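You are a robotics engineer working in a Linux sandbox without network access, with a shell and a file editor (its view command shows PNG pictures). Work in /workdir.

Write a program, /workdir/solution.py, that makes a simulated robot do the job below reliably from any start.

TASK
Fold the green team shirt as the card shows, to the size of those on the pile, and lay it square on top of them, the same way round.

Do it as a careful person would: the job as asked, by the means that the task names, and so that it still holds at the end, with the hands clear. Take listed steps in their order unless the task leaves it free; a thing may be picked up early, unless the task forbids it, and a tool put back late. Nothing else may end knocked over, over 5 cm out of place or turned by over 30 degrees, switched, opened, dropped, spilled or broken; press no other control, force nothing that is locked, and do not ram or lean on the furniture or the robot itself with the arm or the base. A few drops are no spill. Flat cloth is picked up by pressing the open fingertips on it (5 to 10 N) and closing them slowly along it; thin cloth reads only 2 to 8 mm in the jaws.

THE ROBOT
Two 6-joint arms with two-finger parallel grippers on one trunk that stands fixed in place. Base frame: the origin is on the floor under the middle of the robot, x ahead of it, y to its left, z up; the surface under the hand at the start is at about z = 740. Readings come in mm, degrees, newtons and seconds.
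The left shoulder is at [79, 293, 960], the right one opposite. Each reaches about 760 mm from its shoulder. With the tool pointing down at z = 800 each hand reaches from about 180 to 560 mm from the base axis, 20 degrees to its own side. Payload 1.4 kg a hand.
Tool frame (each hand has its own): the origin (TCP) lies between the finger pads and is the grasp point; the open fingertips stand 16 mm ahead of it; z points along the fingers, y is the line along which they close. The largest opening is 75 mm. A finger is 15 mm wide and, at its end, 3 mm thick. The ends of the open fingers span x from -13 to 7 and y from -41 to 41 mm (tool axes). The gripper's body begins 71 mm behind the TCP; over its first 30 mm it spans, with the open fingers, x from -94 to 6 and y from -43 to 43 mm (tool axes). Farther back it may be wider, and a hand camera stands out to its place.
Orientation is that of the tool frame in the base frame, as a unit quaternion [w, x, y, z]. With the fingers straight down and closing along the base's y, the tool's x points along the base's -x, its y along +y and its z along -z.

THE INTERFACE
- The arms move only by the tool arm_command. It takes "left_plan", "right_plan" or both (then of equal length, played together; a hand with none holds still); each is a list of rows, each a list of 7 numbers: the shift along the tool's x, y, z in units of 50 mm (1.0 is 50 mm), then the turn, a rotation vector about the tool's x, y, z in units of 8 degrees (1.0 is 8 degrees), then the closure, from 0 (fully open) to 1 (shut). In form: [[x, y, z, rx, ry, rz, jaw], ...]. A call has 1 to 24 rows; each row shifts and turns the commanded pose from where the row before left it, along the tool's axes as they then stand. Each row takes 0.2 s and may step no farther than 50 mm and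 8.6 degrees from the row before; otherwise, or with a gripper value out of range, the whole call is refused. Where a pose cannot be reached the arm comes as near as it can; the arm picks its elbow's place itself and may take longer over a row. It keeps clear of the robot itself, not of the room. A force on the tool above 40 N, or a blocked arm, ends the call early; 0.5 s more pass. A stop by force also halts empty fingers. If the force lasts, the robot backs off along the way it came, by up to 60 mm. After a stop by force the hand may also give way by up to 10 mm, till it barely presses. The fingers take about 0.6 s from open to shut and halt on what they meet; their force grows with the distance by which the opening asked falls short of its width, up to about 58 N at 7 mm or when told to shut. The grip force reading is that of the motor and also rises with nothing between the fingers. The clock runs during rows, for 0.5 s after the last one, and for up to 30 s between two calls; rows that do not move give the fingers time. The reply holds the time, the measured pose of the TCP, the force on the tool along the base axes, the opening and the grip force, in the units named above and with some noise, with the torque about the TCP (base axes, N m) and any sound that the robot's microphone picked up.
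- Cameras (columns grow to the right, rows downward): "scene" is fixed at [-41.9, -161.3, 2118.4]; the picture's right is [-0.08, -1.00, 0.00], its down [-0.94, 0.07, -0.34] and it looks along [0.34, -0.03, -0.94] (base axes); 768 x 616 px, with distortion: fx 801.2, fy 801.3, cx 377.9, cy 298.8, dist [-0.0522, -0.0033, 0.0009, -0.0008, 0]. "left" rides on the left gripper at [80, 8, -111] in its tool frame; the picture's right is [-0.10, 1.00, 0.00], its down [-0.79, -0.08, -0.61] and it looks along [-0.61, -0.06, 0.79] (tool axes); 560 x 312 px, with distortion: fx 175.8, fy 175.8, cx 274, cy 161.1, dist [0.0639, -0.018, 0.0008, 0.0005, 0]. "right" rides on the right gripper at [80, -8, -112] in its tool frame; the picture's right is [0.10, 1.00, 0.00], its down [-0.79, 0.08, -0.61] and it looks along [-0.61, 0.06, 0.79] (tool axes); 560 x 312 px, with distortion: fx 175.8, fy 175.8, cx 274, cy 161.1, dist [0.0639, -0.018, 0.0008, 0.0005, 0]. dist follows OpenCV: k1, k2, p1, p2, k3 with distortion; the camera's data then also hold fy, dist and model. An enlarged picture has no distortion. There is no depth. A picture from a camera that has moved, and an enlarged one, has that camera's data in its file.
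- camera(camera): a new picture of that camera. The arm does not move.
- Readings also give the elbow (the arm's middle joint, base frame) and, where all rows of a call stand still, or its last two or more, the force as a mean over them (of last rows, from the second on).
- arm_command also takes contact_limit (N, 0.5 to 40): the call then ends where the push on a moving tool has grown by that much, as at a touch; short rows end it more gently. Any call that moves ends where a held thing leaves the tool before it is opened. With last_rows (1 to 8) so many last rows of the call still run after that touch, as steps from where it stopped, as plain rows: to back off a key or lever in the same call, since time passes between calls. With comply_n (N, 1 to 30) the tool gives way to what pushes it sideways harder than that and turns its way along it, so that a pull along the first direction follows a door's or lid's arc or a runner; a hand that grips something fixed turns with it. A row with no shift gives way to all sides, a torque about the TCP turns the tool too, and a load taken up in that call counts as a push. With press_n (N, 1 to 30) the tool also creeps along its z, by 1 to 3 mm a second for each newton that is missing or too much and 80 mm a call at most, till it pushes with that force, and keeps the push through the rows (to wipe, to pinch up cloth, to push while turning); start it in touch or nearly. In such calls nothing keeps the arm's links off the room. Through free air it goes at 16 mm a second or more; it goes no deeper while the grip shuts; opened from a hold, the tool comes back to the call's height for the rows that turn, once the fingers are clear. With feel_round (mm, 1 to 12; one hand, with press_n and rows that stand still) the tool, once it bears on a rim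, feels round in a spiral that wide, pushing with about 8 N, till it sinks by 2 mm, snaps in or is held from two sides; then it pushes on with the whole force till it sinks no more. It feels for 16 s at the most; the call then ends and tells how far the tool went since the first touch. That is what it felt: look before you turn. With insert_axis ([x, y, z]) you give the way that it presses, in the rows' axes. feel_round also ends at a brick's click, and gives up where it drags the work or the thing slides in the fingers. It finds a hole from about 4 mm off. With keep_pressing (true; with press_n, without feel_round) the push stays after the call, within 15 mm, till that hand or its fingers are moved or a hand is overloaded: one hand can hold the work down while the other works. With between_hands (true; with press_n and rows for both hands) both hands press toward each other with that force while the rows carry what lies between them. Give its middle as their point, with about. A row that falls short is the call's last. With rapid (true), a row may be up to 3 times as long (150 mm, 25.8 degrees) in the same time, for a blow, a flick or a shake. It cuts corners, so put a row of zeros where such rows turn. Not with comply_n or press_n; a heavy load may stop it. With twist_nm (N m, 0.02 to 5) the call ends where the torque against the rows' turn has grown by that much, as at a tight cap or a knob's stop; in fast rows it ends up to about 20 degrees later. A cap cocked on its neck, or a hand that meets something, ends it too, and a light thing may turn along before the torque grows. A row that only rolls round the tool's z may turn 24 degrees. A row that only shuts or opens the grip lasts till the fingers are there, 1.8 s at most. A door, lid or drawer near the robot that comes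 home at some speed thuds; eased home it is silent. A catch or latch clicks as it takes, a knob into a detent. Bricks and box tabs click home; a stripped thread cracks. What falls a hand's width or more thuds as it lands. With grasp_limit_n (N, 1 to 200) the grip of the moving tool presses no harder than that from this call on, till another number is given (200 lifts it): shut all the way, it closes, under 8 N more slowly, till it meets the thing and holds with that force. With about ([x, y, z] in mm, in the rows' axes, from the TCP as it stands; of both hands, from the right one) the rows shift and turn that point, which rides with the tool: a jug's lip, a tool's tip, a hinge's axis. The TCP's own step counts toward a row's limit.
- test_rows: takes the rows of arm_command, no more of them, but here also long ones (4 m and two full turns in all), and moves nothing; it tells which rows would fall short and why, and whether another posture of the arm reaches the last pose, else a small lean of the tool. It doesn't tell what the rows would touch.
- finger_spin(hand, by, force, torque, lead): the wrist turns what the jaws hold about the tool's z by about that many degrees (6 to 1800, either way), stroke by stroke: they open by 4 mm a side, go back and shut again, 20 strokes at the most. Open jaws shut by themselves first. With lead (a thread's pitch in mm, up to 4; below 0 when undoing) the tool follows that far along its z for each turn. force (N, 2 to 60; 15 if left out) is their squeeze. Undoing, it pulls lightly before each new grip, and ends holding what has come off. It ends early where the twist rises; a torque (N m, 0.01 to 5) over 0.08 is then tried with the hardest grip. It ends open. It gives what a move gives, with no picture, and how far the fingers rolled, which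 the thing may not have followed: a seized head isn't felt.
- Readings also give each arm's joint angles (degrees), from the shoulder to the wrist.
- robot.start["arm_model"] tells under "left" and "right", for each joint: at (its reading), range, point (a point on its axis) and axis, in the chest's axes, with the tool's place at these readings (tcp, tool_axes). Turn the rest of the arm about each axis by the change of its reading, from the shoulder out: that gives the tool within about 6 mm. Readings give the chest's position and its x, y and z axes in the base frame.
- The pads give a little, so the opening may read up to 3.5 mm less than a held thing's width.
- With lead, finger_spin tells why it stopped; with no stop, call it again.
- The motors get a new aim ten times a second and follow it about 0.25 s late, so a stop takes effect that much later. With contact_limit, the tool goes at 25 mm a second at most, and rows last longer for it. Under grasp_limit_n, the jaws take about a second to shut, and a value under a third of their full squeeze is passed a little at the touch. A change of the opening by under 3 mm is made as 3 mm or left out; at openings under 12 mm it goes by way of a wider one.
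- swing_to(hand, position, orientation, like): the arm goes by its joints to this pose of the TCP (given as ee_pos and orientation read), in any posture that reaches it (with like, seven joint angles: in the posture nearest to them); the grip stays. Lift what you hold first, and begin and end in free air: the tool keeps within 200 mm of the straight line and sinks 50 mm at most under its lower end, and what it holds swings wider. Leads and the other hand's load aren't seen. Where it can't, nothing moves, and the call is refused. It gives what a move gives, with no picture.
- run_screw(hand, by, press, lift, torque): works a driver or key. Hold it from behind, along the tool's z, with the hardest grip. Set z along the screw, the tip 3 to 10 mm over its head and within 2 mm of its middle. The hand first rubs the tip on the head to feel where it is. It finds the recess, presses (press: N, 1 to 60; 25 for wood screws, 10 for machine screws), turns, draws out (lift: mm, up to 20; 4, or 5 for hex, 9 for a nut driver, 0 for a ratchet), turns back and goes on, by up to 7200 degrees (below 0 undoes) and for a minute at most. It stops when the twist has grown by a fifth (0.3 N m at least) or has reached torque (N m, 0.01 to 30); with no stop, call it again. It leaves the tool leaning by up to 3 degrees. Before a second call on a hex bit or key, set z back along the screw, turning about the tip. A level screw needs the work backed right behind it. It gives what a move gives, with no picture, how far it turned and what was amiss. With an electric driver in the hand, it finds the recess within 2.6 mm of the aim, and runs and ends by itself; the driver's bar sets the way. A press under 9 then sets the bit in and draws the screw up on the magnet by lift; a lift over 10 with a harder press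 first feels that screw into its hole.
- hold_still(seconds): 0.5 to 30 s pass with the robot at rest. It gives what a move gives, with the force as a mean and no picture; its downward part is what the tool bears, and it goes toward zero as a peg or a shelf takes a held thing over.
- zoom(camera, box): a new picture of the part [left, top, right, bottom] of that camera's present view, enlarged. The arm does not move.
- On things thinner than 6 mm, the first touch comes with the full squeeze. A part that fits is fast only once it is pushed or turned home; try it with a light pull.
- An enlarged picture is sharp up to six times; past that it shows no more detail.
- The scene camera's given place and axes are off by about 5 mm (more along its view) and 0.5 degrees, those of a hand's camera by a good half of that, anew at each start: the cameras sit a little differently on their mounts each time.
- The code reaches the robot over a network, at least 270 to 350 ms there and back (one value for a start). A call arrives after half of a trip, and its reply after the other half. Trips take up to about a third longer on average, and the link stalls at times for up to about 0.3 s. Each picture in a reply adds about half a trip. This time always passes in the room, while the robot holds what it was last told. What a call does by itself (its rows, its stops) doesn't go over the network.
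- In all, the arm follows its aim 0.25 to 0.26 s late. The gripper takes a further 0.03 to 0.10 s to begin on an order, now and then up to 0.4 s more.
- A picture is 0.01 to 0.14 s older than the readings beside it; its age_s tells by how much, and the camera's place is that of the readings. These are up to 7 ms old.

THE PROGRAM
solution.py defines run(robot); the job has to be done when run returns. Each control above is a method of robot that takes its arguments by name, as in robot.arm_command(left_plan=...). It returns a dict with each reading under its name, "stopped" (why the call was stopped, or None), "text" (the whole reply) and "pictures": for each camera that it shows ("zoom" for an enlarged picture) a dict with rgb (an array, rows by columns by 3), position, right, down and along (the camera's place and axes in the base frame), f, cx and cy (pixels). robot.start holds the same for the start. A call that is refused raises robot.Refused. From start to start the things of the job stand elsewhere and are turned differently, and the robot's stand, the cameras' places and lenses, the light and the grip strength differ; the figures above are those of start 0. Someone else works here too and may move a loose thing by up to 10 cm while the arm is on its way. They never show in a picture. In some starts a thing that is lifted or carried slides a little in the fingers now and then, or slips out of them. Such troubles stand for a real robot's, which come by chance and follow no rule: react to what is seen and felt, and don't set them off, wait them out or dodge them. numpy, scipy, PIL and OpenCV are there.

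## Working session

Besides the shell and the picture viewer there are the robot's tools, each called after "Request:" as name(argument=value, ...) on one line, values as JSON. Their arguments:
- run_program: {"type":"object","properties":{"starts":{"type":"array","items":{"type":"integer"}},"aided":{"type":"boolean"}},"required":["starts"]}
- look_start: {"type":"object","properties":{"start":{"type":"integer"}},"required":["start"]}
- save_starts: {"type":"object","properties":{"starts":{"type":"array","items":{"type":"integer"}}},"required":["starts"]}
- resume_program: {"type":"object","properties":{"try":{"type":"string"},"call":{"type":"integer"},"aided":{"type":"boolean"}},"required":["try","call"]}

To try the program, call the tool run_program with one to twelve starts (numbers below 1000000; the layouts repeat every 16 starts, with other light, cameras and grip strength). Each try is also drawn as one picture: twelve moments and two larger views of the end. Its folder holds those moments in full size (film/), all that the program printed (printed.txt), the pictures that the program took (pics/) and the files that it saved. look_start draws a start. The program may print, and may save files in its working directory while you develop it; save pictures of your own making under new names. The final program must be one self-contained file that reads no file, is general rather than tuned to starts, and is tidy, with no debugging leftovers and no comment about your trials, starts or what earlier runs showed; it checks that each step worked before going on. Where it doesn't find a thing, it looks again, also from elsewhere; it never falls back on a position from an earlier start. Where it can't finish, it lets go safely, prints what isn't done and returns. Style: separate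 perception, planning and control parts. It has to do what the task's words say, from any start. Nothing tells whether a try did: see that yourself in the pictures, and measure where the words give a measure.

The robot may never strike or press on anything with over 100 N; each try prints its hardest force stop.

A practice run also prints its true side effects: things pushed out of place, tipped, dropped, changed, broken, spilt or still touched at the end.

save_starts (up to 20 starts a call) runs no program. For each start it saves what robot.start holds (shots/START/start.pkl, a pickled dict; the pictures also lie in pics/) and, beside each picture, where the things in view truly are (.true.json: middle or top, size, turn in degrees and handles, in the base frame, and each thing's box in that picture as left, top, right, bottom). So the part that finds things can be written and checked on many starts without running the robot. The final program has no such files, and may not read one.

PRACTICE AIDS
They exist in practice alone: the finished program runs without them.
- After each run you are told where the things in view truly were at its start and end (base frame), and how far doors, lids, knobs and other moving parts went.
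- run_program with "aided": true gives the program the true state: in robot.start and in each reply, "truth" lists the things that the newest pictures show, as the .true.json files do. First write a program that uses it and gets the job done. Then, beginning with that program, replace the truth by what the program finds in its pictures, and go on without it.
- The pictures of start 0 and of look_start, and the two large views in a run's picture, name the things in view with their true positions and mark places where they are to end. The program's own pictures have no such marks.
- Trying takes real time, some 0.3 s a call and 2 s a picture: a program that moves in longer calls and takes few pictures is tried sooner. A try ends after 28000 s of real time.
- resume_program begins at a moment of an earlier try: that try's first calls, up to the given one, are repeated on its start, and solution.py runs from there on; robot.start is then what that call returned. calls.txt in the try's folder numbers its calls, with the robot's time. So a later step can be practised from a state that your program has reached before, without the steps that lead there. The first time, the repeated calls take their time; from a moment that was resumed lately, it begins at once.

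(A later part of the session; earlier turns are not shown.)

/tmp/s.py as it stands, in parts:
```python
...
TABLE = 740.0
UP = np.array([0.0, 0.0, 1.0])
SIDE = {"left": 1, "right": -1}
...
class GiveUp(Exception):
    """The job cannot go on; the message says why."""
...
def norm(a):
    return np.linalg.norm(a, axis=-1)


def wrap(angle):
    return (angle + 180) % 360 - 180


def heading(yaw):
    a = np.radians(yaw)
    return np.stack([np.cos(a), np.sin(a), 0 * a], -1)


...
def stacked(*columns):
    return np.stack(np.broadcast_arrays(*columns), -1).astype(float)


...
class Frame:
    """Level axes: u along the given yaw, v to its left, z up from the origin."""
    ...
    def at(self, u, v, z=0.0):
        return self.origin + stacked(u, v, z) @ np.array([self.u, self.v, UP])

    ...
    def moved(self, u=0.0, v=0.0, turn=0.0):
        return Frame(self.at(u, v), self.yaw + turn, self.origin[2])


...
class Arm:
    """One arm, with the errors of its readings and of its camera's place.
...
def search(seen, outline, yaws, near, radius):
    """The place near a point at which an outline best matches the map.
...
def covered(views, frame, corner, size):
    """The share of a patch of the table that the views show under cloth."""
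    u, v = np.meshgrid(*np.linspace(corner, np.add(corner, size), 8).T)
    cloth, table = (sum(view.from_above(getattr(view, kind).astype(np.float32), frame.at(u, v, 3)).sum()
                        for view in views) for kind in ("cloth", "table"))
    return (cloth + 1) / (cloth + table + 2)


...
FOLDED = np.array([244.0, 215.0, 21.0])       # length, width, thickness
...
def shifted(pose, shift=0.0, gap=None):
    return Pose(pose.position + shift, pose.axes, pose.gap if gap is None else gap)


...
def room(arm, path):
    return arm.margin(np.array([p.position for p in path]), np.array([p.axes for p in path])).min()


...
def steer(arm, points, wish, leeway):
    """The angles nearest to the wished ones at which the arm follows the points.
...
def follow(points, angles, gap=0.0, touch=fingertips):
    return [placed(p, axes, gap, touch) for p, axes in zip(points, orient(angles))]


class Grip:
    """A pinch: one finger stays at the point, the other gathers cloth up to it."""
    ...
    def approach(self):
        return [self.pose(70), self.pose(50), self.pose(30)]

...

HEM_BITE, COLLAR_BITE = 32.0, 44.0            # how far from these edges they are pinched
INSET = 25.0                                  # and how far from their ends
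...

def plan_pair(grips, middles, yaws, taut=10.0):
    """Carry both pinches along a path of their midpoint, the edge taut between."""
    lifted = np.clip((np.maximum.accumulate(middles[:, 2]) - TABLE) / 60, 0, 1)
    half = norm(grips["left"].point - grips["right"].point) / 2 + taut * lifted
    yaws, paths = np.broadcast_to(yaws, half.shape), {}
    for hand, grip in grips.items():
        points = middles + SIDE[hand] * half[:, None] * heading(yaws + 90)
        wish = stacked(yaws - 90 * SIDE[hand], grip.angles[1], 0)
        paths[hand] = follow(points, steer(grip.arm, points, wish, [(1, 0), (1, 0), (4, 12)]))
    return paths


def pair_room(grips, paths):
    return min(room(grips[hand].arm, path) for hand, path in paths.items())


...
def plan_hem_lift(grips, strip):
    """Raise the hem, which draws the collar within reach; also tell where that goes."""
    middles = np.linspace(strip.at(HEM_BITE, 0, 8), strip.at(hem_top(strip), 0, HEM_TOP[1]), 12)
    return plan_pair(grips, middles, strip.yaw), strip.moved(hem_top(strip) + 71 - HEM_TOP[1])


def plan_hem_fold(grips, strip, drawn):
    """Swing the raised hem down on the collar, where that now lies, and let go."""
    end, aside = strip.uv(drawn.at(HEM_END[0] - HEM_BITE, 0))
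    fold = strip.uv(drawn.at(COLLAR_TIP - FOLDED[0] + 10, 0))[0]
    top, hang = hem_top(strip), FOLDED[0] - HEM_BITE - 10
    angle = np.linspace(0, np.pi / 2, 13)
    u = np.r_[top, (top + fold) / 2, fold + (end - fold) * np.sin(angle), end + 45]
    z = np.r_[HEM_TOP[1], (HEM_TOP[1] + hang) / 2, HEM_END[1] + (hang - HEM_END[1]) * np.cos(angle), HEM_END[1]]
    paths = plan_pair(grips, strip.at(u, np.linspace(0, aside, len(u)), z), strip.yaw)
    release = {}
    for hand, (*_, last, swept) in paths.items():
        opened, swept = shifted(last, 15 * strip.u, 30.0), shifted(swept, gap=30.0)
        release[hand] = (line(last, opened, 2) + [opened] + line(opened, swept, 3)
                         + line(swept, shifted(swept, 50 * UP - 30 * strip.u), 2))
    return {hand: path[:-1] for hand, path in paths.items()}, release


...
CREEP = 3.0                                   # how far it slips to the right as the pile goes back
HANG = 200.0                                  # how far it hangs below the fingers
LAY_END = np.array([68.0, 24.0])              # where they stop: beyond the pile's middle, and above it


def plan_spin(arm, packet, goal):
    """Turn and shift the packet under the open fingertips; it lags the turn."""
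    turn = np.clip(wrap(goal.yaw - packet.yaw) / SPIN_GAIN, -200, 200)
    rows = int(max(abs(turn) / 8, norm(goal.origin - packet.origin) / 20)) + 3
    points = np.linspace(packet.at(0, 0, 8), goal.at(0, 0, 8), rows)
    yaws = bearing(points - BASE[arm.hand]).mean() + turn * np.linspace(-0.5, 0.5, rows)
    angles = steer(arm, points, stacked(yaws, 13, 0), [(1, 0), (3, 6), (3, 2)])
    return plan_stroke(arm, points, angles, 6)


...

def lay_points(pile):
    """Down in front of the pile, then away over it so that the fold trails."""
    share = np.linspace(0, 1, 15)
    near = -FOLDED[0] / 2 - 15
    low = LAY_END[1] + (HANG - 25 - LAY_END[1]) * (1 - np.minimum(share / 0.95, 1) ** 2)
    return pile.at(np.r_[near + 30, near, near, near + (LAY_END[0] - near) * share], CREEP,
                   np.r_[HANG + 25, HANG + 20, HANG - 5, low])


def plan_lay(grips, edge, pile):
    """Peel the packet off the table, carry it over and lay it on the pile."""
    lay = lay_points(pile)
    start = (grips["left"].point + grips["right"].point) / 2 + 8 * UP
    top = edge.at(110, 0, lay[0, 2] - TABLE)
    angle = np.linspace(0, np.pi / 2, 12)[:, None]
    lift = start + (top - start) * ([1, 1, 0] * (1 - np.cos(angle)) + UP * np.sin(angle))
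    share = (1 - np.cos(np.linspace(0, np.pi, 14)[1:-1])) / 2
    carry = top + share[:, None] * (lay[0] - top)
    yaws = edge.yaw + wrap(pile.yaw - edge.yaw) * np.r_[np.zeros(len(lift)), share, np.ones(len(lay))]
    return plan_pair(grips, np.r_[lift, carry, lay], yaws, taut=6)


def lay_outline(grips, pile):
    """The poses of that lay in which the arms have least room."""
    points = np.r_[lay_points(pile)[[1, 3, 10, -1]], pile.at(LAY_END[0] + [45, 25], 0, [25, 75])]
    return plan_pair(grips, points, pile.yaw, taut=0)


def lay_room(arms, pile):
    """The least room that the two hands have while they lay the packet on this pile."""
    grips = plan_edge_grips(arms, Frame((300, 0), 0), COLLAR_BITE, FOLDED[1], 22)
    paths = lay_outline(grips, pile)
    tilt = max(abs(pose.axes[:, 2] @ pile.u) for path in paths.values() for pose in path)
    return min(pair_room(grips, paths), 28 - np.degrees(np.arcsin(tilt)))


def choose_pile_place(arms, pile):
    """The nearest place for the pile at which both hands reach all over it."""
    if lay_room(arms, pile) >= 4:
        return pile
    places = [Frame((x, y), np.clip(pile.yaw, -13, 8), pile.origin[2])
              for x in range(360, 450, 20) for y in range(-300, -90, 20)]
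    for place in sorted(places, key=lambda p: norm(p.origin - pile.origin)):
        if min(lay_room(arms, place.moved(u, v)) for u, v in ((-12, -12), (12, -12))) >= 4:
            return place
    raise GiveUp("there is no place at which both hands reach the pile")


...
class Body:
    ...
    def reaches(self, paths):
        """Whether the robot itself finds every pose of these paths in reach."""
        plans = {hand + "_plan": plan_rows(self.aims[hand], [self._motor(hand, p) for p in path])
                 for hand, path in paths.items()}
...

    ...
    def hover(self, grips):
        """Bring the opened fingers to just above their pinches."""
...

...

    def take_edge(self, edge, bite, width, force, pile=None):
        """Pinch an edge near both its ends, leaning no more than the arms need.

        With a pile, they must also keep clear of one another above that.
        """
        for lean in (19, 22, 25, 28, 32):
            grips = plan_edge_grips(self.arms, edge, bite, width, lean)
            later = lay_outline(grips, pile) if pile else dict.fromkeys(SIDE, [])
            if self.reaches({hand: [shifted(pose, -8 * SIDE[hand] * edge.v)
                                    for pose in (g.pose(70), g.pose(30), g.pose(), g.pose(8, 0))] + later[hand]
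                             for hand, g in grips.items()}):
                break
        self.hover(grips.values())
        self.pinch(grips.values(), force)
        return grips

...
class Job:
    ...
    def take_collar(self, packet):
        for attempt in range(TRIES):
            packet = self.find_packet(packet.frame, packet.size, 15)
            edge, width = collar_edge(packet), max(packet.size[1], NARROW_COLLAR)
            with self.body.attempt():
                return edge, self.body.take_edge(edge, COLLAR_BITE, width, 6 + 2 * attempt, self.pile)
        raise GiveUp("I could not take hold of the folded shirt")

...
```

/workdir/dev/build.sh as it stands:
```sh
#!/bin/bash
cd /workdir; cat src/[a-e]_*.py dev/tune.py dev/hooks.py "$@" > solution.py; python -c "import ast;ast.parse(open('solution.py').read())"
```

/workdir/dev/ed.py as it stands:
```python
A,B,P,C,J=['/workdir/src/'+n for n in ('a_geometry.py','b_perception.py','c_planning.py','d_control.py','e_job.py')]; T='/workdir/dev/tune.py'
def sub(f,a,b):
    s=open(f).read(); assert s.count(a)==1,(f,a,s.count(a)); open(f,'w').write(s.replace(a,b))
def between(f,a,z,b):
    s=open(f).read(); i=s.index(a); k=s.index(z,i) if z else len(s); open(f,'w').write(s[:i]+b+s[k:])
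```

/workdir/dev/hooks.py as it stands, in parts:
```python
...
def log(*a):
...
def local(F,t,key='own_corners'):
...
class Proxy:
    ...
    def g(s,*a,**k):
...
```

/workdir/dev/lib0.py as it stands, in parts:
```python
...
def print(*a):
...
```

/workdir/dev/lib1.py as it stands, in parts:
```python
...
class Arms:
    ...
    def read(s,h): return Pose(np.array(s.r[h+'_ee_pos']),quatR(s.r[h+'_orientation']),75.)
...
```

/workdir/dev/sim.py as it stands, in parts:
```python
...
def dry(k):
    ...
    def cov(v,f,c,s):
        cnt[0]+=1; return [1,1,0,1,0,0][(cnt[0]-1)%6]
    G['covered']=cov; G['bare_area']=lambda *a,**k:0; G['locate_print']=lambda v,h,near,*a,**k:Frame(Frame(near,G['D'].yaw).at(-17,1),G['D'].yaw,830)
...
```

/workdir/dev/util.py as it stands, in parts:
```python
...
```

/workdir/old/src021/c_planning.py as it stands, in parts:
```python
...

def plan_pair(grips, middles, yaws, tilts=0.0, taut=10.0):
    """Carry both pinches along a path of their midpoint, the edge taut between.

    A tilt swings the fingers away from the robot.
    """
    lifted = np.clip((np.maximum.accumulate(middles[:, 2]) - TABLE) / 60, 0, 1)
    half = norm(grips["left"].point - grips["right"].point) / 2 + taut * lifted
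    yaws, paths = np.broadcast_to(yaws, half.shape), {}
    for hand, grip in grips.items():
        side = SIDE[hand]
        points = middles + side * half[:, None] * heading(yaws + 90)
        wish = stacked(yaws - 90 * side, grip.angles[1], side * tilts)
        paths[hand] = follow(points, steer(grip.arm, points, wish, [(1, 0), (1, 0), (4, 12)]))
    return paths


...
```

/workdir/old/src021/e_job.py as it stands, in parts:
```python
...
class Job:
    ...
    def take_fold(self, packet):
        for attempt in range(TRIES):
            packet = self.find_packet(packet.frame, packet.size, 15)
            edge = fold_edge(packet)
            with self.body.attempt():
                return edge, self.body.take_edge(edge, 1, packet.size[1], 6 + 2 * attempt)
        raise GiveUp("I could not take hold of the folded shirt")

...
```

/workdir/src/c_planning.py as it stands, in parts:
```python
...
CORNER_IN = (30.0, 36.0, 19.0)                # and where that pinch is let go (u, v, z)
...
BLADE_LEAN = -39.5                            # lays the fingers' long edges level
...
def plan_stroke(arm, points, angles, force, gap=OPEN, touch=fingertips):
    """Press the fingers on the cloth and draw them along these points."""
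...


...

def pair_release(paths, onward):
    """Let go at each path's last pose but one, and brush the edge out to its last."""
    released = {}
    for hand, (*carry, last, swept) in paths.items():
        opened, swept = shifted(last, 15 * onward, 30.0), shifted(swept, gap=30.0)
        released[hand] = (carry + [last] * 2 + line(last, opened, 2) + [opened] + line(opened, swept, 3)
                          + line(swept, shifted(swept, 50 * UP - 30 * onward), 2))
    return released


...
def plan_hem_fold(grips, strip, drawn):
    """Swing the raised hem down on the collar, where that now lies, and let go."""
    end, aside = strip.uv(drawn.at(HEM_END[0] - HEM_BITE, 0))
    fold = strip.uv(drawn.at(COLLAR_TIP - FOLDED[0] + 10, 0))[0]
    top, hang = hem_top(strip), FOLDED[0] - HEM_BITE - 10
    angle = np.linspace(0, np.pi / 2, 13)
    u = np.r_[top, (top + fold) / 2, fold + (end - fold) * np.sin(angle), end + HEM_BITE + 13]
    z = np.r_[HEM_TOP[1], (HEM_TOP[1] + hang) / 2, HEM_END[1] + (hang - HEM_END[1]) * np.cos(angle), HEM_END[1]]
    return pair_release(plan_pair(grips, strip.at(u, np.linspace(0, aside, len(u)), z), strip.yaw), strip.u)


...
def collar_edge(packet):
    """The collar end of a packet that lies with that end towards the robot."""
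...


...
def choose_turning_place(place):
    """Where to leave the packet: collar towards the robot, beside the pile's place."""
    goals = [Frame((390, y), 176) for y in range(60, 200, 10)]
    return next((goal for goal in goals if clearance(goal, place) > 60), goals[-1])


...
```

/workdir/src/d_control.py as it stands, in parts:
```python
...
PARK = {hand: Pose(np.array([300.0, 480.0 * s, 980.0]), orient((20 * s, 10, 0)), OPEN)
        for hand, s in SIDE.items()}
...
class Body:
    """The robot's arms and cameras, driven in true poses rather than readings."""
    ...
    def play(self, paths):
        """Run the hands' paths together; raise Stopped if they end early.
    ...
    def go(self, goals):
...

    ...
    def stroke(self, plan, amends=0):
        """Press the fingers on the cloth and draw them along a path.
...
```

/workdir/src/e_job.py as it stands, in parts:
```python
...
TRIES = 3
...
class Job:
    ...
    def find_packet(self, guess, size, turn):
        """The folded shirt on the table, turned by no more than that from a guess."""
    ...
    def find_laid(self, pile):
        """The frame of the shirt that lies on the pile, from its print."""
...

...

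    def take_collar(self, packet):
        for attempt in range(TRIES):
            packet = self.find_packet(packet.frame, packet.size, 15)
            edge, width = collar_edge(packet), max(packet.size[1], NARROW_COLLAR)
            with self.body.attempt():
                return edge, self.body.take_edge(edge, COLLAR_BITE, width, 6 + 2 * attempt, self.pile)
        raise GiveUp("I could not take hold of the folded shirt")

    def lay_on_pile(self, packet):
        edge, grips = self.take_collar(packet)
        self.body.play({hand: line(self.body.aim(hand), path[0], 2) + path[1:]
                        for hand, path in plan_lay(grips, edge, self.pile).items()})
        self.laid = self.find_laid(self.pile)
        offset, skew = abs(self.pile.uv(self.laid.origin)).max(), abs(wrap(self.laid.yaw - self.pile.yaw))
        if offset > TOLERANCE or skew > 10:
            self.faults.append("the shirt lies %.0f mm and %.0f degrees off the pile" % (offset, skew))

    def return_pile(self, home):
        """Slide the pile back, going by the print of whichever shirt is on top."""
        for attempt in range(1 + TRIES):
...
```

View /tmp/a.png

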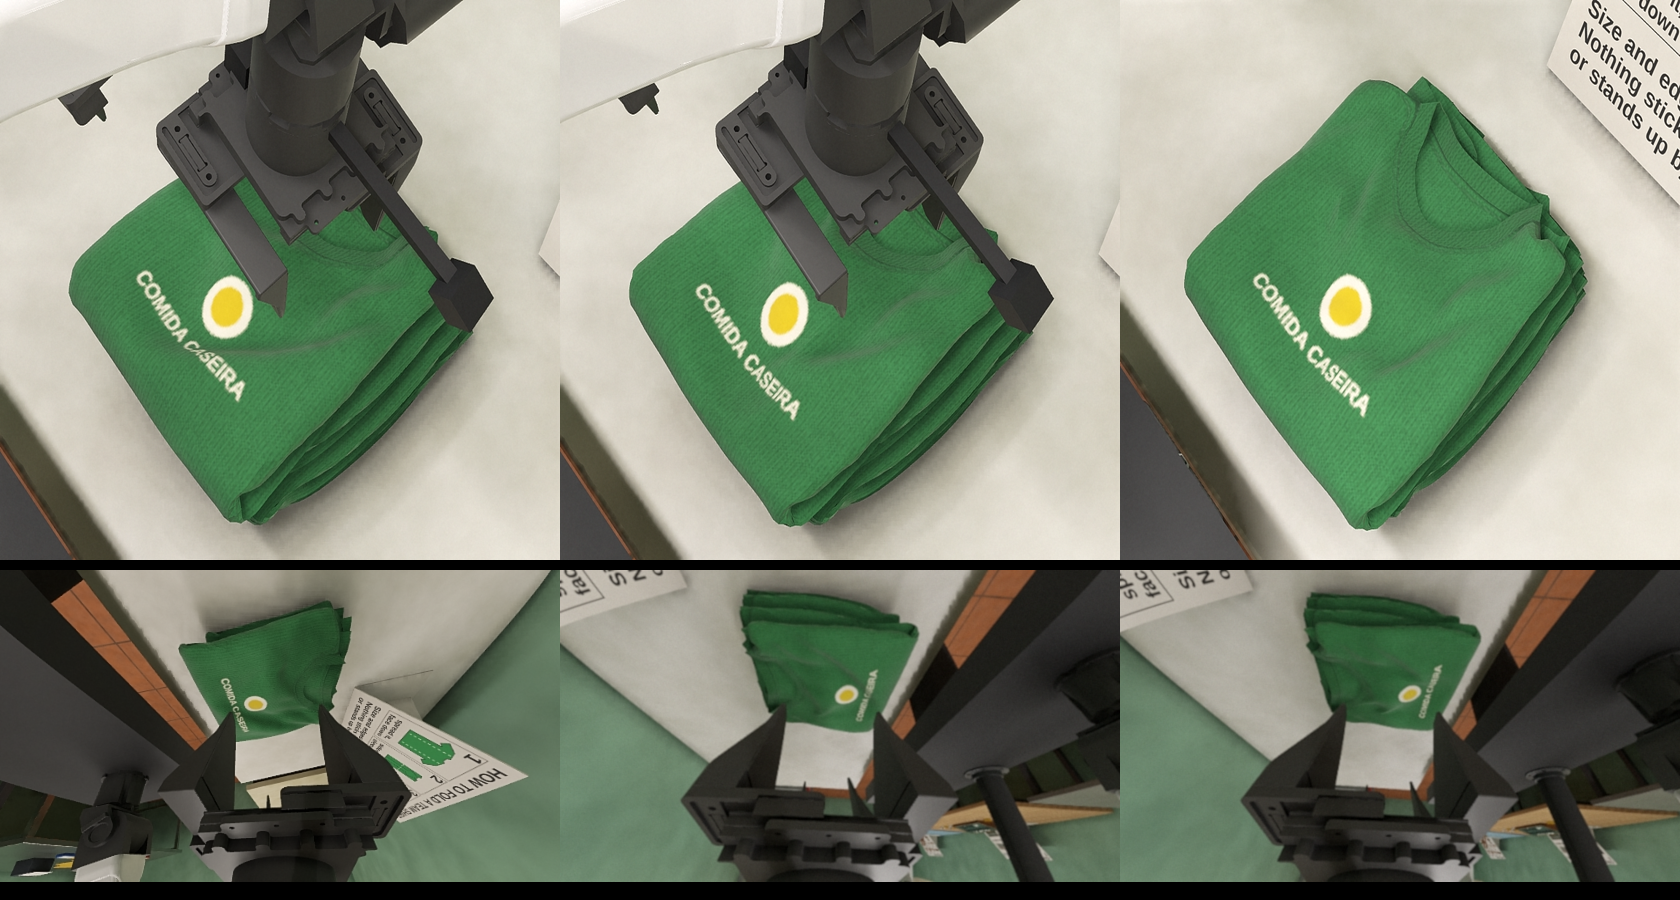

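```bash
cd /workdir; grep -n -A70 '^find_strip' runs/022_start292/log.txt | grep -v '   fit\|true own' | cut -c1-250 | head -48; grep -n 'STOP\|test' runs/022_start293/log.txt | cut -c1-250
```

```text
91:find_strip c77-84 cpu 0.2 -> x 252, y 22, turned 12.1 size [178.4 208.9 207.3] doubt 1.7
93-   test every row is in reach
94-   STOP None ['left hand out of reach, approached as far as the arm can: row 7 (row 7: the arm would meet the other arm; short by 6.0 mm and 0.0 degrees)']
95-  c86 t=142.5 rt=795 left n=7 room=28 at=[245.  95. 791.] [-78.  16.  -0.] err=[0. 0. 0.] F=[-0.7, 2.8, 1.8] op=47.7
96-  c86 t=142.5 rt=795 right n=7 room=42 at=[271. -48. 790.] [102.  17.   1.] err=[ -2.2 -10.3   2.9] F=[2.7, 0.5, 2.2] op=48.3
97-   STOP None ['left hand out of reach, approached as far as the arm can: row 1 (row 1: the arm would meet the other arm; short by 18.0 mm and 3.0 degrees)']
98-   STOP None ['left hand out of reach, approached as far as the arm can: row 1 (row 1: the arm would meet the other arm; short by 21.0 mm and 2.0 degrees)']
99-   STOP None ['left hand out of reach, approached as far as the arm can: row 1 (row 1: the arm would meet the other arm; short by 27.0 mm and 2.0 degrees)']
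100-  c89 t=145.9 rt=817 left n=14 room=21 at=[244.  92. 784.] [-78.  17.  -0.] err=[0. 0. 0.] F=[-4.5, 3.1, 1.1] op=47.7
101-  c89 t=145.9 rt=817 right n=14 room=48 at=[276. -41. 762.] [102.  19.  -1.] err=[ 3.5 -2.7  4.4] F=[-1.0, -2.4, 3.2] op=48.0
102-  c90 t=148.0 rt=839 left n=6 room=28 at=[247.  85. 796.] [-78.  19.  -0.] err=[ 3.  -6.9  0.5] F=[1.1, -0.8, -0.6] op=47.7
103-  c91 t=150.0 rt=852 right n=6 room=53 at=[273. -47. 768.] [102.  18.   0.] err=[-3.5 -6.1 -5.8] F=[-0.1, -0.1, -2.2] op=48.3
104-  c92 t=152.1 rt=855 left n=6 room=36 at=[246.  88. 910.] [-78.  19.  -0.] err=[ 1.2 -3.5  0.3] F=[-0.6, 0.8, -1.4] op=47.7
105-  c93 t=154.2 rt=860 right n=6 room=37 at=[275. -48. 900.] [102.  17.   1.] err=[-1.1 -7.6 -9.6] F=[-1.2, -2.3, -5.0] op=48.3
106-  c94 t=157.1 rt=864 left n=10 room=11 at=[349. 182. 972.] [-13.  -3.  -2.] err=[ 0.9 -4.2  0.4] F=[-4.0, 1.1, -1.1] op=74.9
107-  c94 t=157.1 rt=864 right n=10 room=9 at=[409. -82. 973.] [47.  7. -8.] err=[-0.1  1.8  1.4] F=[-2.2, -1.4, -0.9] op=74.9
108-  c98 t=161.8 rt=872 left n=10 room=14 at=[296. 163. 897.] [-77.  24.   0.] err=[ 3.6 -4.7 -0.8] F=[-2.8, 0.8, -1.4] op=74.9
109-  c98 t=161.8 rt=872 right n=10 room=11 at=[349. -96. 897.] [102.  22.   0.] err=[ 0.2 -0.6 -0.4] F=[1.0, 0.9, 1.4] op=74.9
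111:find_strip c93-100 cpu 0.2 -> x 253, y 21, turned 12.1 size [177.8 211.2 208.9] doubt 1.8
113-   test every row is in reach
114-   STOP None ['left hand out of reach, approached as far as the arm can: row 6 (row 6: the arm would meet the other arm; short by 14.0 mm and 0.0 degrees)']
115-  c102 t=165.3 rt=878 left n=6 room=29 at=[246.  90. 800.] [-78.  18.   0.] err=[0. 0. 0.] F=[0.7, 2.9, -0.2] op=47.7
116-  c102 t=165.3 rt=878 right n=6 room=41 at=[274. -48. 791.] [102.  17.   1.] err=[ 0.1 -9.5  4.1] F=[-1.1, -3.3, 3.9] op=48.3
117-   STOP None ['left hand out of reach, approached as far as the arm can: row 1 (row 1: the arm would meet the other arm; short by 22.0 mm and 1.0 degrees)']
118-   STOP None ['left hand out of reach, approached as far as the arm can: row 1 (row 1: the arm would meet the other arm; short by 27.0 mm and 0.0 degrees)']
119-   STOP None ['left hand out of reach, approached as far as the arm can: row 1 (row 1: the arm would meet the other arm; short by 30.0 mm and 0.0 degrees)']
120-  c105 t=168.5 rt=891 left n=14 room=21 at=[248.  85. 787.] [-78.  19.   0.] err=[0. 0. 0.] F=[0.2, 3.9, 3.3] op=48.0
121-  c105 t=168.5 rt=891 right n=14 room=48 at=[276. -43. 761.] [102.  18.   0.] err=[ 1.6 -4.7  4. ] F=[-0.6, -2.8, 2.4] op=48.0
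122-  c106 t=170.6 rt=924 left n=6 room=31 at=[253.  76. 800.] [-78.  21.   1.] err=[ 5.2 -8.3  1. ] F=[0.4, 0.0, -0.7] op=48.0
123-  c107 t=172.6 rt=952 right n=6 room=53 at=[272. -48. 769.] [102.  17.   1.] err=[-3.2 -4.9 -4.7] F=[0.3, 0.2, -1.5] op=48.0
124-   STOP None ['left hand out of reach, approached as far as the arm can: row 2 (row 2: the arm would meet the other arm; short by 12.0 mm and 0.0 degrees)']
125-   STOP None ['left hand out of reach, approached as far as the arm can: row 1 (row 1: the arm would meet the other arm; short by 30.0 mm and 2.0 degrees)']
126-   STOP None ['left hand out of reach, approached as far as the arm can: row 1 (row 1: the arm would meet the other arm; short by 48.0 mm and 2.0 degrees)']
127-  c110 t=176.0 rt=979 left n=6 room=39 at=[252.  77. 826.] [-78.  21.   1.] err=[0. 0. 0.] F=[-0.6, 0.7, -0.8] op=48.0
128-   STOP None ['right hand out of reach, approached as far as the arm can: row 5 (row 5: the arm would meet the other arm; short by 9.0 mm and 0.0 degrees)']
129-   STOP None ['right hand out of reach, approached as far as the arm can: row 1 (row 1: the arm would meet the other arm; short by 38.0 mm and 5.0 degrees)']
130-   STOP None ['right hand out of reach, approached as far as the arm can: row 1 (row 1: the arm would meet the other arm; short by 38.0 mm and 5.0 degrees)']
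131-  c113 t=180.0 rt=989 right n=6 room=35 at=[272. -82. 847.] [100.   8.   3.] err=[0. 0. 0.] F=[2.0, -4.0, -14.3] op=48.0
132-   STOP None ['right hand out of reach, approached as far as the arm can: row 1 (row 1: the arm would meet the other arm; short by 16.0 mm and 4.0 degrees)']
133-   STOP None ['left hand out of reach, approached as far as the arm can: row 2 (row 2: the arm would meet the other arm; short by 7.0 mm and 3.0 degrees)', 'right hand out of reach, approached as far as the arm can: row 2 (row 2: the arm would me
134-   STOP stopped in row 2 (left hand): the arm was blocked (forearm on the other arm); the commanded pose is now the measured one ['left hand out of reach, approached as far as the arm can: row 1 (row 1: the arm would meet the other arm; short by 
135-  c116 t=184.5 rt=994 left n=10 room=10 at=[274.  58. 872.] [-72.  25.  -4.] err=[0. 0. 0.] F=[1.4, -1.2, 0.8] op=54.4
136-  c116 t=184.5 rt=994 right n=10 room=9 at=[296. -90. 863.] [93.  5.  2.] err=[0. 0. 0.] F=[1.8, 0.2, -0.5] op=54.1
137-  c117 t=186.6 rt=996 left n=6 room=52 at=[270.  65. 876.] [-72.  23.  -5.] err=[-4.2  6.8 -8.4] F=[-1.0, -0.4, -1.2] op=54.4
138-  c118 t=188.6 rt=998 right n=6 room=33 at=[293. -86. 874.] [93.  7.  2.] err=[-2.1  3.4 -0.7] F=[-0.5, -0.7, -2.4] op=54.1
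139-  c119 t=190.7 rt=1000 left n=6 room=52 at=[272.  64. 902.] [-71.  24.  -5.] err=[-2.   5.3 -7.8] F=[0.6, 0.4, -1.2] op=54.4
140-  c120 t=192.8 rt=1003 right n=6 room=25 at=[290. -90. 904.] [93.  6.  4.] err=[-5.3 -1.1 -6.5] F=[-0.8, -1.0, -2.7] op=54.1
141-  c121 t=196.2 rt=1007 left n=13 room=16 at=[316. 262. 979.] [ 0. -0.  1.] err=[-4.5  1.9 -1.1] F=[-6.7, 0.5, -4.0] op=73.3
93:   test every row is in reach
94:   STOP None ['left hand out of reach, approached as far as the arm can: row 5 (row 5: the arm would meet the other arm; short by 11.0 mm and 0.0 degrees)']
95:   STOP None ['left hand out of reach, approached as far as the arm can: row 1 (row 1: the arm would meet the other arm; short by 14.0 mm and 1.0 degrees)']
98:   STOP None ['left hand out of reach, approached as far as the arm can: row 1 (row 1: the arm would meet the other arm; short by 18.0 mm and 2.0 degrees)']
99:   STOP None ['left hand out of reach, approached as far as the arm can: row 1 (row 1: the arm would meet the other arm; short by 12.0 mm and 1.0 degrees)']
100:   STOP None ['left hand out of reach, approached as far as the arm can: row 1 (row 1: the arm would meet the other arm; short by 25.0 mm and 2.0 degrees)']
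101:   STOP None ['left hand out of reach, approached as far as the arm can: row 1 (row 1: the arm would meet the other arm; short by 19.0 mm and 1.0 degrees)']
104:   STOP None ['left hand out of reach, approached as far as the arm can: row 1 (row 1: the arm would meet the other arm; short by 10.0 mm and 0.0 degrees)']
105:   STOP None ['left hand out of reach, approached as far as the arm can: row 1 (row 1: the arm would meet the other arm; short by 12.0 mm and 0.0 degrees)']
106:   STOP None ['left hand out of reach, approached as far as the arm can: row 1 (row 1: the arm would meet the other arm; short by 13.0 mm and 0.0 degrees)']
107:   STOP None ['left hand out of reach, approached as far as the arm can: row 1 (row 1: the arm would meet the other arm; short by 11.0 mm and 0.0 degrees)']
108:   STOP None ['left hand out of reach, approached as far as the arm can: row 1 (row 1: the arm would meet the other arm; short by 12.0 mm and 0.0 degrees)']
111:   STOP None ['left hand out of reach, approached as far as the arm can: row 3 (row 3: the arm would meet the other arm; short by 24.0 mm and 0.0 degrees)']
112:   STOP None ['left hand out of reach, approached as far as the arm can: row 1 (row 1: the arm would meet the other arm; short by 46.0 mm and 5.0 degrees)']
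113:   STOP None ['left hand out of reach, approached as far as the arm can: row 1 (row 1: the arm would meet the other arm; short by 36.0 mm and 2.0 degrees)']
123:   test every row is in reach
172:   test every row is in reach
```

```bash
cd /workdir; grep -h '   test' runs/01[6-9]_*/log.txt runs/02*/log.txt | cut -c1-175 | sed 's/[0-9.]\+/N/g' | sort | uniq -c | sort -rn | head; python - <<'E'
import glob,re,numpy as np
for d in sorted(glob.glob('runs/01[89]_*')+glob.glob('runs/02*')):
    try: L=open(d+'/log.txt').read().split('\n')
    except: continue
    for i,l in enumerate(L):
        if l.startswith('   test every'):
            blk=L[i+1:i+9]; rows=[re.search(r'at=\[(.*?)\] \[(.*?)\] err=\[(.*?)\]',b) for b in blk]; rows=[[np.array(g.split(),float) for g in r.groups()] for r in rows if r][:2]
            if len(rows)<2: continue
            span=np.linalg.norm((rows[0][0]-rows[0][2]-rows[1][0]+rows[1][2])[:2]); lean=(rows[0][1][1]+rows[1][1][1])/2
            stop=any('other arm' in b for b in blk); gap=span-2*(94*np.cos(np.radians(lean))-71*np.sin(np.radians(lean)))
            if gap<26 or stop: print(d[5:],round(span),lean,'gap',round(gap),stop,'tests',sum(x.startswith('   test') for x in L[i-4:i+1]))
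E
```

```text
    115    test every row is in reach
     20    test left hand would fall short: row N, N, N (row N: the arm would meet the other arm; short by N mm and N degrees; another posture of the arm reaches the last pose) r
     16    test left hand would fall short: row N, N, N, N (row N: the arm would meet the other arm; short by N mm and N degrees; another posture of the arm reaches the last pose
     12    test left hand would fall short: row N, N, N (row N: the arm would meet the other arm; short by N mm and N degrees; another posture of the arm reaches the last pose) ri
     10    test left hand would fall short: row N (row N: the arm would meet the other arm; short by N mm and N degrees; another posture of the arm reaches the last pose) right h
      3    test left hand would fall short: row N, N (row N: the arm would meet the other arm; short by N mm and N degrees; another posture of the arm reaches the last pose)
      3    test left hand would fall short: row N (row N: the arm would meet the other arm; short by N mm and N degrees; no clear posture reaches the last pose from here)
      2    test left hand would fall short: row N, N, N, N (row N: the arm would meet the other arm; short by N mm and N degrees; another posture of the arm reaches the last pose)
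      2    test left hand would fall short: row N, N (row N: the arm would meet the other arm; short by N mm and N degrees; another posture of the arm reaches the last pose) righ
      1    test right hand would fall short: row N (row N: the arm would meet the robot's body; short by N mm and N degrees; another posture of the arm reaches the last pose)
018_start240 133 25.0 gap 23 False tests 3
018_start242 156 19.0 gap 24 False tests 1
018_start243 143 22.0 gap 22 False tests 2
018_start245 131 21.5 gap 8 False tests 2
018_start246 147 19.0 gap 16 False tests 1
018_start247 153 19.0 gap 21 False tests 1
018_start250 144 19.0 gap 12 False tests 1
018_start251 139 22.0 gap 18 False tests 2
018_start255 120 28.0 gap 20 False tests 4
020_start257 118 16.0 gap -23 False tests 1
020_start258 118 28.0 gap 19 False tests 4
020_start259 126 25.0 gap 16 False tests 3
020_start260 123 25.0 gap 13 False tests 3
020_start261 108 22.0 gap -13 False tests 3
020_start264 124 25.0 gap 14 False tests 3
020_start264 157 19.0 gap 26 False tests 1
020_start265 110 23.0 gap -7 False tests 3
020_start265 153 19.0 gap 22 False tests 1
020_start266 134 18.0 gap -1 False tests 1
020_start268 124 22.0 gap 3 False tests 2
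020_start269 123 28.0 gap 23 False tests 4
020_start270 116 19.0 gap -15 False tests 2
020_start270 155 19.0 gap 23 False tests 1
021_start263 122 16.0 gap -19 False tests 1
021_start263 136 18.5 gap 2 True tests 1
021_start272 155 19.0 gap 23 False tests 1
021_start274 114 23.0 gap -3 False tests 3
021_start274 138 19.0 gap 6 False tests 1
021_start275 127 25.5 gap 18 False tests 3
021_start275 142 22.0 gap 21 False tests 1
021_start276 118 24.0 gap 4 False tests 3
021_start276 133 18.0 gap -2 True tests 1
021_start277 123 16.0 gap -18 False tests 1
021_start277 128 17.5 gap -9 False tests 1
021_start278 133 22.0 gap 12 False tests 2
021_start278 143 19.0 gap 12 False tests 1
021_start280 113 28.0 gap 14 False tests 4
021_start282 138 18.0 gap 3 False tests 1
021_start282 139 18.5 gap 6 False tests 1
021_start283 143 19.0 gap 12 False tests 1
021_start284 126 25.0 gap 15 False tests 3
021_start287 121 28.0 gap 22 False tests 4
021_start287 146 19.0 gap 14 False tests 1
022_start288 134 25.0 gap 24 False tests 3
022_start289 127 22.0 gap 5 False tests 2
022_start290 120 28.0 gap 21 False tests 4
022_start291 141 22.5 gap 22 False tests 2
022_start292 136 16.5 gap -4 True tests 1
022_start292 131 17.5 gap -5 True tests 1
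022_start293 131 16.5 gap -9 True tests 1
022_start293 124 17.0 gap -15 False tests 1
022_start293 152 19.5 gap 22 False tests 1
022_start294 140 19.5 gap 10 False tests 1
022_start296 128 25.5 gap 20 False tests 3
022_start296 157 19.0 gap 26 False tests 1
022_start297 133 22.0 gap 12 False tests 2
022_start298 122 16.5 gap -18 False tests 1
022_start298 154 19.0 gap 22 False tests 1
022_start302 133 25.0 gap 23 False tests 3
022_start302 152 19.0 gap 21 False tests 1
```

```bash
cd /workdir; cat > /tmp/e.py <<'E'
exec(open('/workdir/dev/ed.py').read())
between(P,'HEM_BITE, COLLAR_BITE','def plan_pair','''# How an edge is pinched: how far in, and the tilt that swings the fingers away
# from the robot so that the outer one gets down beside a thick stack of layers.
Bite = namedtuple("Bite", "depth tilt")
HEM_BITE, COLLAR_BITE = Bite(32.0, 0.0), Bite(48.0, 18.0)
INSET = 25.0                                  # how far from the edge's ends
NARROW_HEM, NARROW_COLLAR = 170.0, 205.0


def leans_apart(width):
    """The leans at which two hands at the ends of an edge clear one another."""
    leans = np.arange(19, 35, 3)
    gaps = width - 2 * INSET + heading(leans) @ [-202, 174, 0]
    return leans[(gaps >= 20) | (leans == leans[-1])]


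def plan_edge_grips(arms, edge, bite, width, lean):
    """Pinches near both ends of an edge that faces the robot."""
    grips = {}
    for hand, side in SIDE.items():
        point = edge.at(bite.depth, side * (width / 2 - INSET))
        wish = (edge.yaw - 90 * side, lean, bite.tilt * side)
        angles, = steer(arms[hand], point - (bite.depth / 2 + 8) * edge.u, wish, [(1, 0), (1, 0), (3, 8)])
        grips[hand] = Grip(arms[hand], point, -edge.u, angles, bite.depth + 16)
    return grips


def edge_room(arms, edge, bite, width=FOLDED[1]):
    """The room for those pinches, less for hands that cannot keep their tilt."""
    return min(room(g.arm, g.approach()[1:] + [g.pose()]) - abs(g.angles[2] - bite.tilt * SIDE[hand]) / 2
               for hand, g in plan_edge_grips(arms, edge, bite, width, 26).items())


''')
between(P,'def plan_pair','def pair_release','''def plan_pair(grips, middles, yaws, tilts=0.0, taut=10.0):
    """Carry both pinches along a path of their midpoint, the edge taut between."""
    lifted = np.clip((np.maximum.accumulate(middles[:, 2]) - TABLE) / 60, 0, 1)
    half = norm(grips["left"].point - grips["right"].point) / 2 + taut * lifted
    yaws, paths = np.broadcast_to(yaws, half.shape), {}
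    for hand, grip in grips.items():
        side = SIDE[hand]
        points = middles + side * half[:, None] * heading(yaws + 90)
        wish = stacked(yaws - 90 * side, grip.angles[1], side * tilts)
        paths[hand] = follow(points, steer(grip.arm, points, wish, [(1, 0), (1, 0), (4, 12)]))
    return paths


''')
s=open(P).read().replace('strip.at(HEM_BITE,','strip.at(HEM_BITE.depth,').replace('- HEM_BITE,','- HEM_BITE.depth,').replace('- HEM_BITE -','- HEM_BITE.depth -').replace('+ HEM_BITE +','+ HEM_BITE.depth +'); open(P,'w').write(s)
between(P,'HANG = 200.0','def plan_spin','''HANG = 200.0                                  # how far it hangs below the fingers
LAY_END = np.array([116.0, 20.0])             # where its shoulders are let go, and how high
LAY_TILT = 16.0


''')
between(P,'def lay_points','def choose_pile_place','''def lay_points(pile):
    """Down in front of the pile, then away over it so that the fold trails; with the tilts."""
    share = np.linspace(0, 1, 15)
    near, end, low = -FOLDED[0] / 2 - 15, LAY_END[0] - COLLAR_BITE.depth, LAY_END[1]
    sinking = low + (HANG - 25 - low) * (1 - np.minimum(share / 0.95, 1) ** 2)
    points = pile.at(np.r_[near + 30, near, near, near + (end - near) * share, LAY_END[0] + 11], CREEP,
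                     np.r_[HANG + 25, HANG + 20, HANG - 5, sinking, low])
    return points, np.r_[0, 0, 0, share, 1] * LAY_TILT


def plan_lay(grips, edge, pile):
    """Peel the packet off the table, carry it over and lay it on the pile."""
    lay, tilts = lay_points(pile)
    start = (grips["left"].point + grips["right"].point) / 2 + 8 * UP
    top = edge.at(80, 0, lay[0, 2] - TABLE)
    angle = np.linspace(0, np.pi / 2, 12)[:, None]
    lift = start + (top - start) * ([1, 1, 0] * (1 - np.cos(angle)) + UP * np.sin(angle))
    share = (1 - np.cos(np.linspace(0, np.pi, 14)[1:-1])) / 2
    carry = top + share[:, None] * (lay[0] - top)
    yaws = edge.yaw + wrap(pile.yaw - edge.yaw) * np.r_[np.zeros(len(lift)), share, np.ones(len(lay))]
    tilts = np.r_[np.linspace(COLLAR_BITE.tilt, 0, len(lift)), 0 * share, tilts]
    return pair_release(plan_pair(grips, np.r_[lift, carry, lay], yaws, tilts, taut=6), pile.u)


def lay_room(arms, pile):
    """The least room that the two hands have while they lay the packet on this pile."""
    grips = plan_edge_grips(arms, Frame((350, 0), 0), COLLAR_BITE, FOLDED[1], 22)
    points, tilts = (values[[1, 3, 10, -2, -1]] for values in lay_points(pile))
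    paths = plan_pair(grips, points, pile.yaw, tilts, taut=0)
    tilt = max(abs(pose.axes[:, 2] @ pile.u) for path in paths.values() for pose in path)
    return min(pair_room(grips, paths), 28 - np.degrees(np.arcsin(tilt)))


''')
between(C,'    def take_edge','        self.hover(grips.values())','''    def take_edge(self, edge, bite, width, force):
        """Pinch an edge near both its ends, leaning no more than the arms need."""
        for lean in leans_apart(width):
            grips = plan_edge_grips(self.arms, edge, bite, width, lean)
            if self.reaches({hand: [shifted(pose, -8 * SIDE[hand] * edge.v)
                                    for pose in (g.pose(70), g.pose(30), g.pose(), g.pose(8, 0))]
                             for hand, g in grips.items()}):
                break
''')
sub(J,'6 + 2 * attempt, self.pile)','6 + 2 * attempt)')
E
python /tmp/e.py; cat src/[a-e]_*.py > /tmp/s.py; python - <<'E'
exec(open('/tmp/s.py').read())
np.set_printoptions(linewidth=200,precision=0,suppress=True)
arms={h:Arm(h) for h in SIDE}
print([(w,leans_apart(w)[0]) for w in (160,170,180,190,205,220)])
for tilt in (18,26):
 for yaw in (-20,0,20):
  for x in (400,430,460): print(tilt,yaw,x,np.array([edge_room(arms,Frame((x,y),yaw).moved(-117),Bite(48,tilt),205) for y in range(30,190,30)]),[round(plan_spin(arms['left'],Frame((410,40),0),Frame((x,y),176)).room) for y in (60,120)])
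E
```

```text
[(160, np.int64(31)), (170, np.int64(28)), (180, np.int64(25)), (190, np.int64(25)), (205, np.int64(19)), (220, np.int64(19))]
18 -20 400 [13. 13. 13. 12. -1. -8.] [8, 8]
18 -20 430 [31. 25. 18. 11. -1. -8.] [8, 8]
18 -20 460 [29. 23. 17. 11. -1. -8.] [8, 8]
18 0 400 [24. 20. 16. 14. 13. 13.] [8, 8]
18 0 430 [29. 26. 23. 21. 20. 20.] [8, 8]
18 0 460 [36. 32. 30. 28. 27. 27.] [8, 8]
18 20 400 [13. 13. 13. 13. 10.  8.] [8, 8]
18 20 430 [34. 29. 24. 19. 16. 13.] [8, 8]
18 20 460 [39. 34. 29. 25. 22. 20.] [8, 8]
26 -20 400 [  7.   7.   7.   7.  -4. -11.] [8, 8]
26 -20 430 [ 29.  25.  18.  10.  -4. -11.] [8, 8]
26 -20 460 [ 29.  23.  17.  10.  -5. -10.] [8, 8]
26 0 400 [18. 14. 10.  8.  8.  9.] [8, 8]
26 0 430 [23. 19. 16. 14. 12. 13.] [8, 8]
26 0 460 [29. 25. 22. 20. 19. 19.] [8, 8]
26 20 400 [7. 7. 7. 7. 6. 4.] [8, 8]
26 20 430 [32. 26. 20. 15. 11.  8.] [8, 8]
26 20 460 [36. 30. 25. 21. 17. 14.] [8, 8]
```

```bash
cd /workdir; cat > /tmp/e.py <<'E'
exec(open('/workdir/dev/ed.py').read())
sub(P,'goals = [Frame((390, y), 176)','goals = [Frame((428, y), 176)')
between(P,'def plan_lay(','    share = (1 - np.cos(np.linspace(0, np.pi, 14)','''def peel_points(edge):
    return np.linspace(edge.at(COLLAR_BITE.depth, 0, 8), edge.at(COLLAR_BITE.depth + 65, 0, 80), 7)


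def plan_peel(grips, edge):
    """Raise the packet's collar end, just enough to bare the table where it lay."""
    return plan_pair(grips, peel_points(edge), edge.yaw, COLLAR_BITE.tilt, taut=6)


def plan_put_back(grips, edge):
    points = np.r_[peel_points(edge)[:0:-1], edge.at([COLLAR_BITE.depth, 0], 0, 24)]
    return pair_release(plan_pair(grips, points, edge.yaw, taut=6), -edge.u)


def plan_lay(grips, edge, pile):
    """Lift the peeled packet off the table, carry it over and lay it on the pile."""
    lay, tilts = lay_points(pile)
    top = edge.at(100, 0, lay[0, 2] - TABLE)
    lift = np.linspace(peel_points(edge)[-1], top, 9)
''')
between(J,'    def take_collar','        self.laid = self.find_laid(self.pile)','''    def take_collar(self, packet):
        """Pinch hem and shoulders together, and see that no layer stays on the table."""
        for attempt in range(TRIES):
            packet = self.find_packet(packet.frame, packet.size, 15)
            edge, width = collar_edge(packet), max(packet.size[1], NARROW_COLLAR)
            bite = COLLAR_BITE._replace(tilt=COLLAR_BITE.tilt + 6 * attempt)
            with self.body.attempt():
                grips = self.body.take_edge(edge, bite, width, 6 + 2 * attempt)
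                self.body.play(plan_peel(grips, edge))
                views = self.look(*SIDE)
                if all(covered(views, edge, (10, 25 * s), (35, 55 * s)) < 0.3 for s in (1, -1)):
                    return edge, grips
                self.body.play(plan_put_back(grips, edge))
        raise GiveUp("I could not take hold of the folded shirt")

    def lay_on_pile(self, packet):
        edge, grips = self.take_collar(packet)
        self.body.play(plan_lay(grips, edge, self.pile))
''')
E
python /tmp/e.py; cat > dev/x3.py <<'E'
# cv, depth, tilt, end z, lay tilt
PLAN={0:(38,48,18,18,16),1:(38,42,12,12,16),2:(44,54,12,24,16),3:(38,42,24,18,16),4:(38,54,18,12,16),5:(44,48,24,24,16),6:(38,54,24,18,0),7:(44,42,18,24,0),
8:(38,48,12,18,0),9:(44,48,18,12,0),10:(38,42,18,18,16),11:(38,48,18,18,16),12:(44,54,18,18,16),13:(38,48,18,18,16),14:(38,48,24,12,16),15:(44,48,18,24,16)}
_v=PLAN[START%16]; CORNER_IN=(30.,_v[0],19.); COLLAR_BITE=Bite(float(_v[1]),float(_v[2])); LAY_END=np.array([116,_v[3]],float); LAY_TILT=float(_v[4]); log('VARIANT',_v)
_lay=Job.lay_on_pile
def lay_on_pile(s,packet):
    _lay(s,packet)
    for v in (42,-42):
        plans=[plan_stroke(arm,s.pile.at(np.linspace(50,130,6),v,18),[(s.pile.yaw+y,BLADE_LEAN,0)]*6,.5,gap=0.,touch=blades) for arm in s.arms.values() for y in (-90,90)]
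        p=max(plans,key=lambda p:p.room); log('   pat',p.arm.hand,p.room)
        with s.body.attempt(): s.body.stroke(p)
    s.laid=s.find_laid(s.pile); s.body.go(PARK); _snap(s,'patted',s.pile,s.pile.at(0,0,20),170)
Job.lay_on_pile=lay_on_pile
_te=Body.take_edge
def take_edge(s,edge,bite,*a):
    r=_te(s,edge,bite,*a)
    if bite.tilt: s.look('left','right'); log('  pinched c%d'%D.n); D.edge=edge
    return r
Body.take_edge=take_edge
_look=Job.look
def look(s,*n):
    r=_look(s,*n)
    if len(n)==2: log('  peeled c%d'%D.n,D.truth and local(D.edge,D.truth))
    return r
Job.look=look
_snap0=_snap
def _snap(job,name,*a):
    if name=='seen': job.body.go(PARK)
    _snap0(job,name,*a)
E
sed -i 's/cnt\[0\]+=1; return \[1,1,0,1,0,0\]\[(cnt\[0\]-1)%6\]/cnt[0]+=1; return [1,1,0,1,0,0][(cnt[0]-1)%6] if cnt[0]<=13 else 0/' dev/sim.py
dev/build.sh dev/x3.py; python dev/sim.py 0 2 4 6 9 11 14 15 >/dev/null; grep -E '!!|room=-|Error|Trace|pat |peeled' /tmp/dry/log.txt | cut -c1-140 | head -50
```

```text
  peeled c122 None
  peeled c135 None
   pat right -1.5481217138152346
   !!margin right [ 430. -100.  908.] -2
  c144 t=0.0 rt=2 right n=13 room=-2 at=[ 430. -100.  908.] [-103.  -40.   -0.] err=[-0. -0. -0.] F=[-0.7, -0.1, -0.1] op=3
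   !!margin right [ 430. -100.  890.] -2
   !!margin right [ 430. -100.  873.] -2
   !!margin right [ 430. -100.  855.] -2
   !!margin right [ 430. -100.  838.] -2
   !!margin right [ 429. -101.  837.] -2
   !!margin right [ 429. -101.  836.] -2
   !!margin right [ 429. -101.  836.] -2
   !!margin right [ 444. -104.  836.] 0
  c145 t=0.0 rt=2 right n=13 room=-2 at=[ 507. -119.  835.] [-103.  -39.   -0.] err=[-0. -0. -0.] F=[-0.7, -0.1, -0.1] op=3
   pat right 8.0
  peeled c132 None
  peeled c145 None
   pat right 8.0
   pat right 8.0
  peeled c132 None
  peeled c145 None
   pat right -1.5481217138152346
   !!margin right [ 430. -100.  908.] -2
  c154 t=0.0 rt=3 right n=13 room=-2 at=[ 430. -100.  908.] [-103.  -40.    0.] err=[-0.  0. -0.] F=[-0.8, 0.5, -0.8] op=3
   !!margin right [ 430. -100.  890.] -2
   !!margin right [ 430. -100.  873.] -2
   !!margin right [ 430. -100.  855.] -2
   !!margin right [ 430. -100.  838.] -2
   !!margin right [ 429. -101.  837.] -2
   !!margin right [ 429. -101.  836.] -2
   !!margin right [ 429. -101.  836.] -2
   !!margin right [ 444. -104.  836.] 0
  c155 t=0.0 rt=3 right n=13 room=-2 at=[ 507. -119.  835.] [-103.  -39.   -0.] err=[ 0.  0. -0.] F=[-0.8, 0.5, -0.8] op=3
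   pat right 8.0
  peeled c132 None
  peeled c145 None
   pat right 8.0
   pat right 8.0
  peeled c124 None
  peeled c137 None
   pat right 8.0
   pat right 8.0
  peeled c132 None
  peeled c145 None
   pat right 8.0
   pat right 8.0
  peeled c122 None
  peeled c135 None
   pat right 8.0
   pat right 8.0
```

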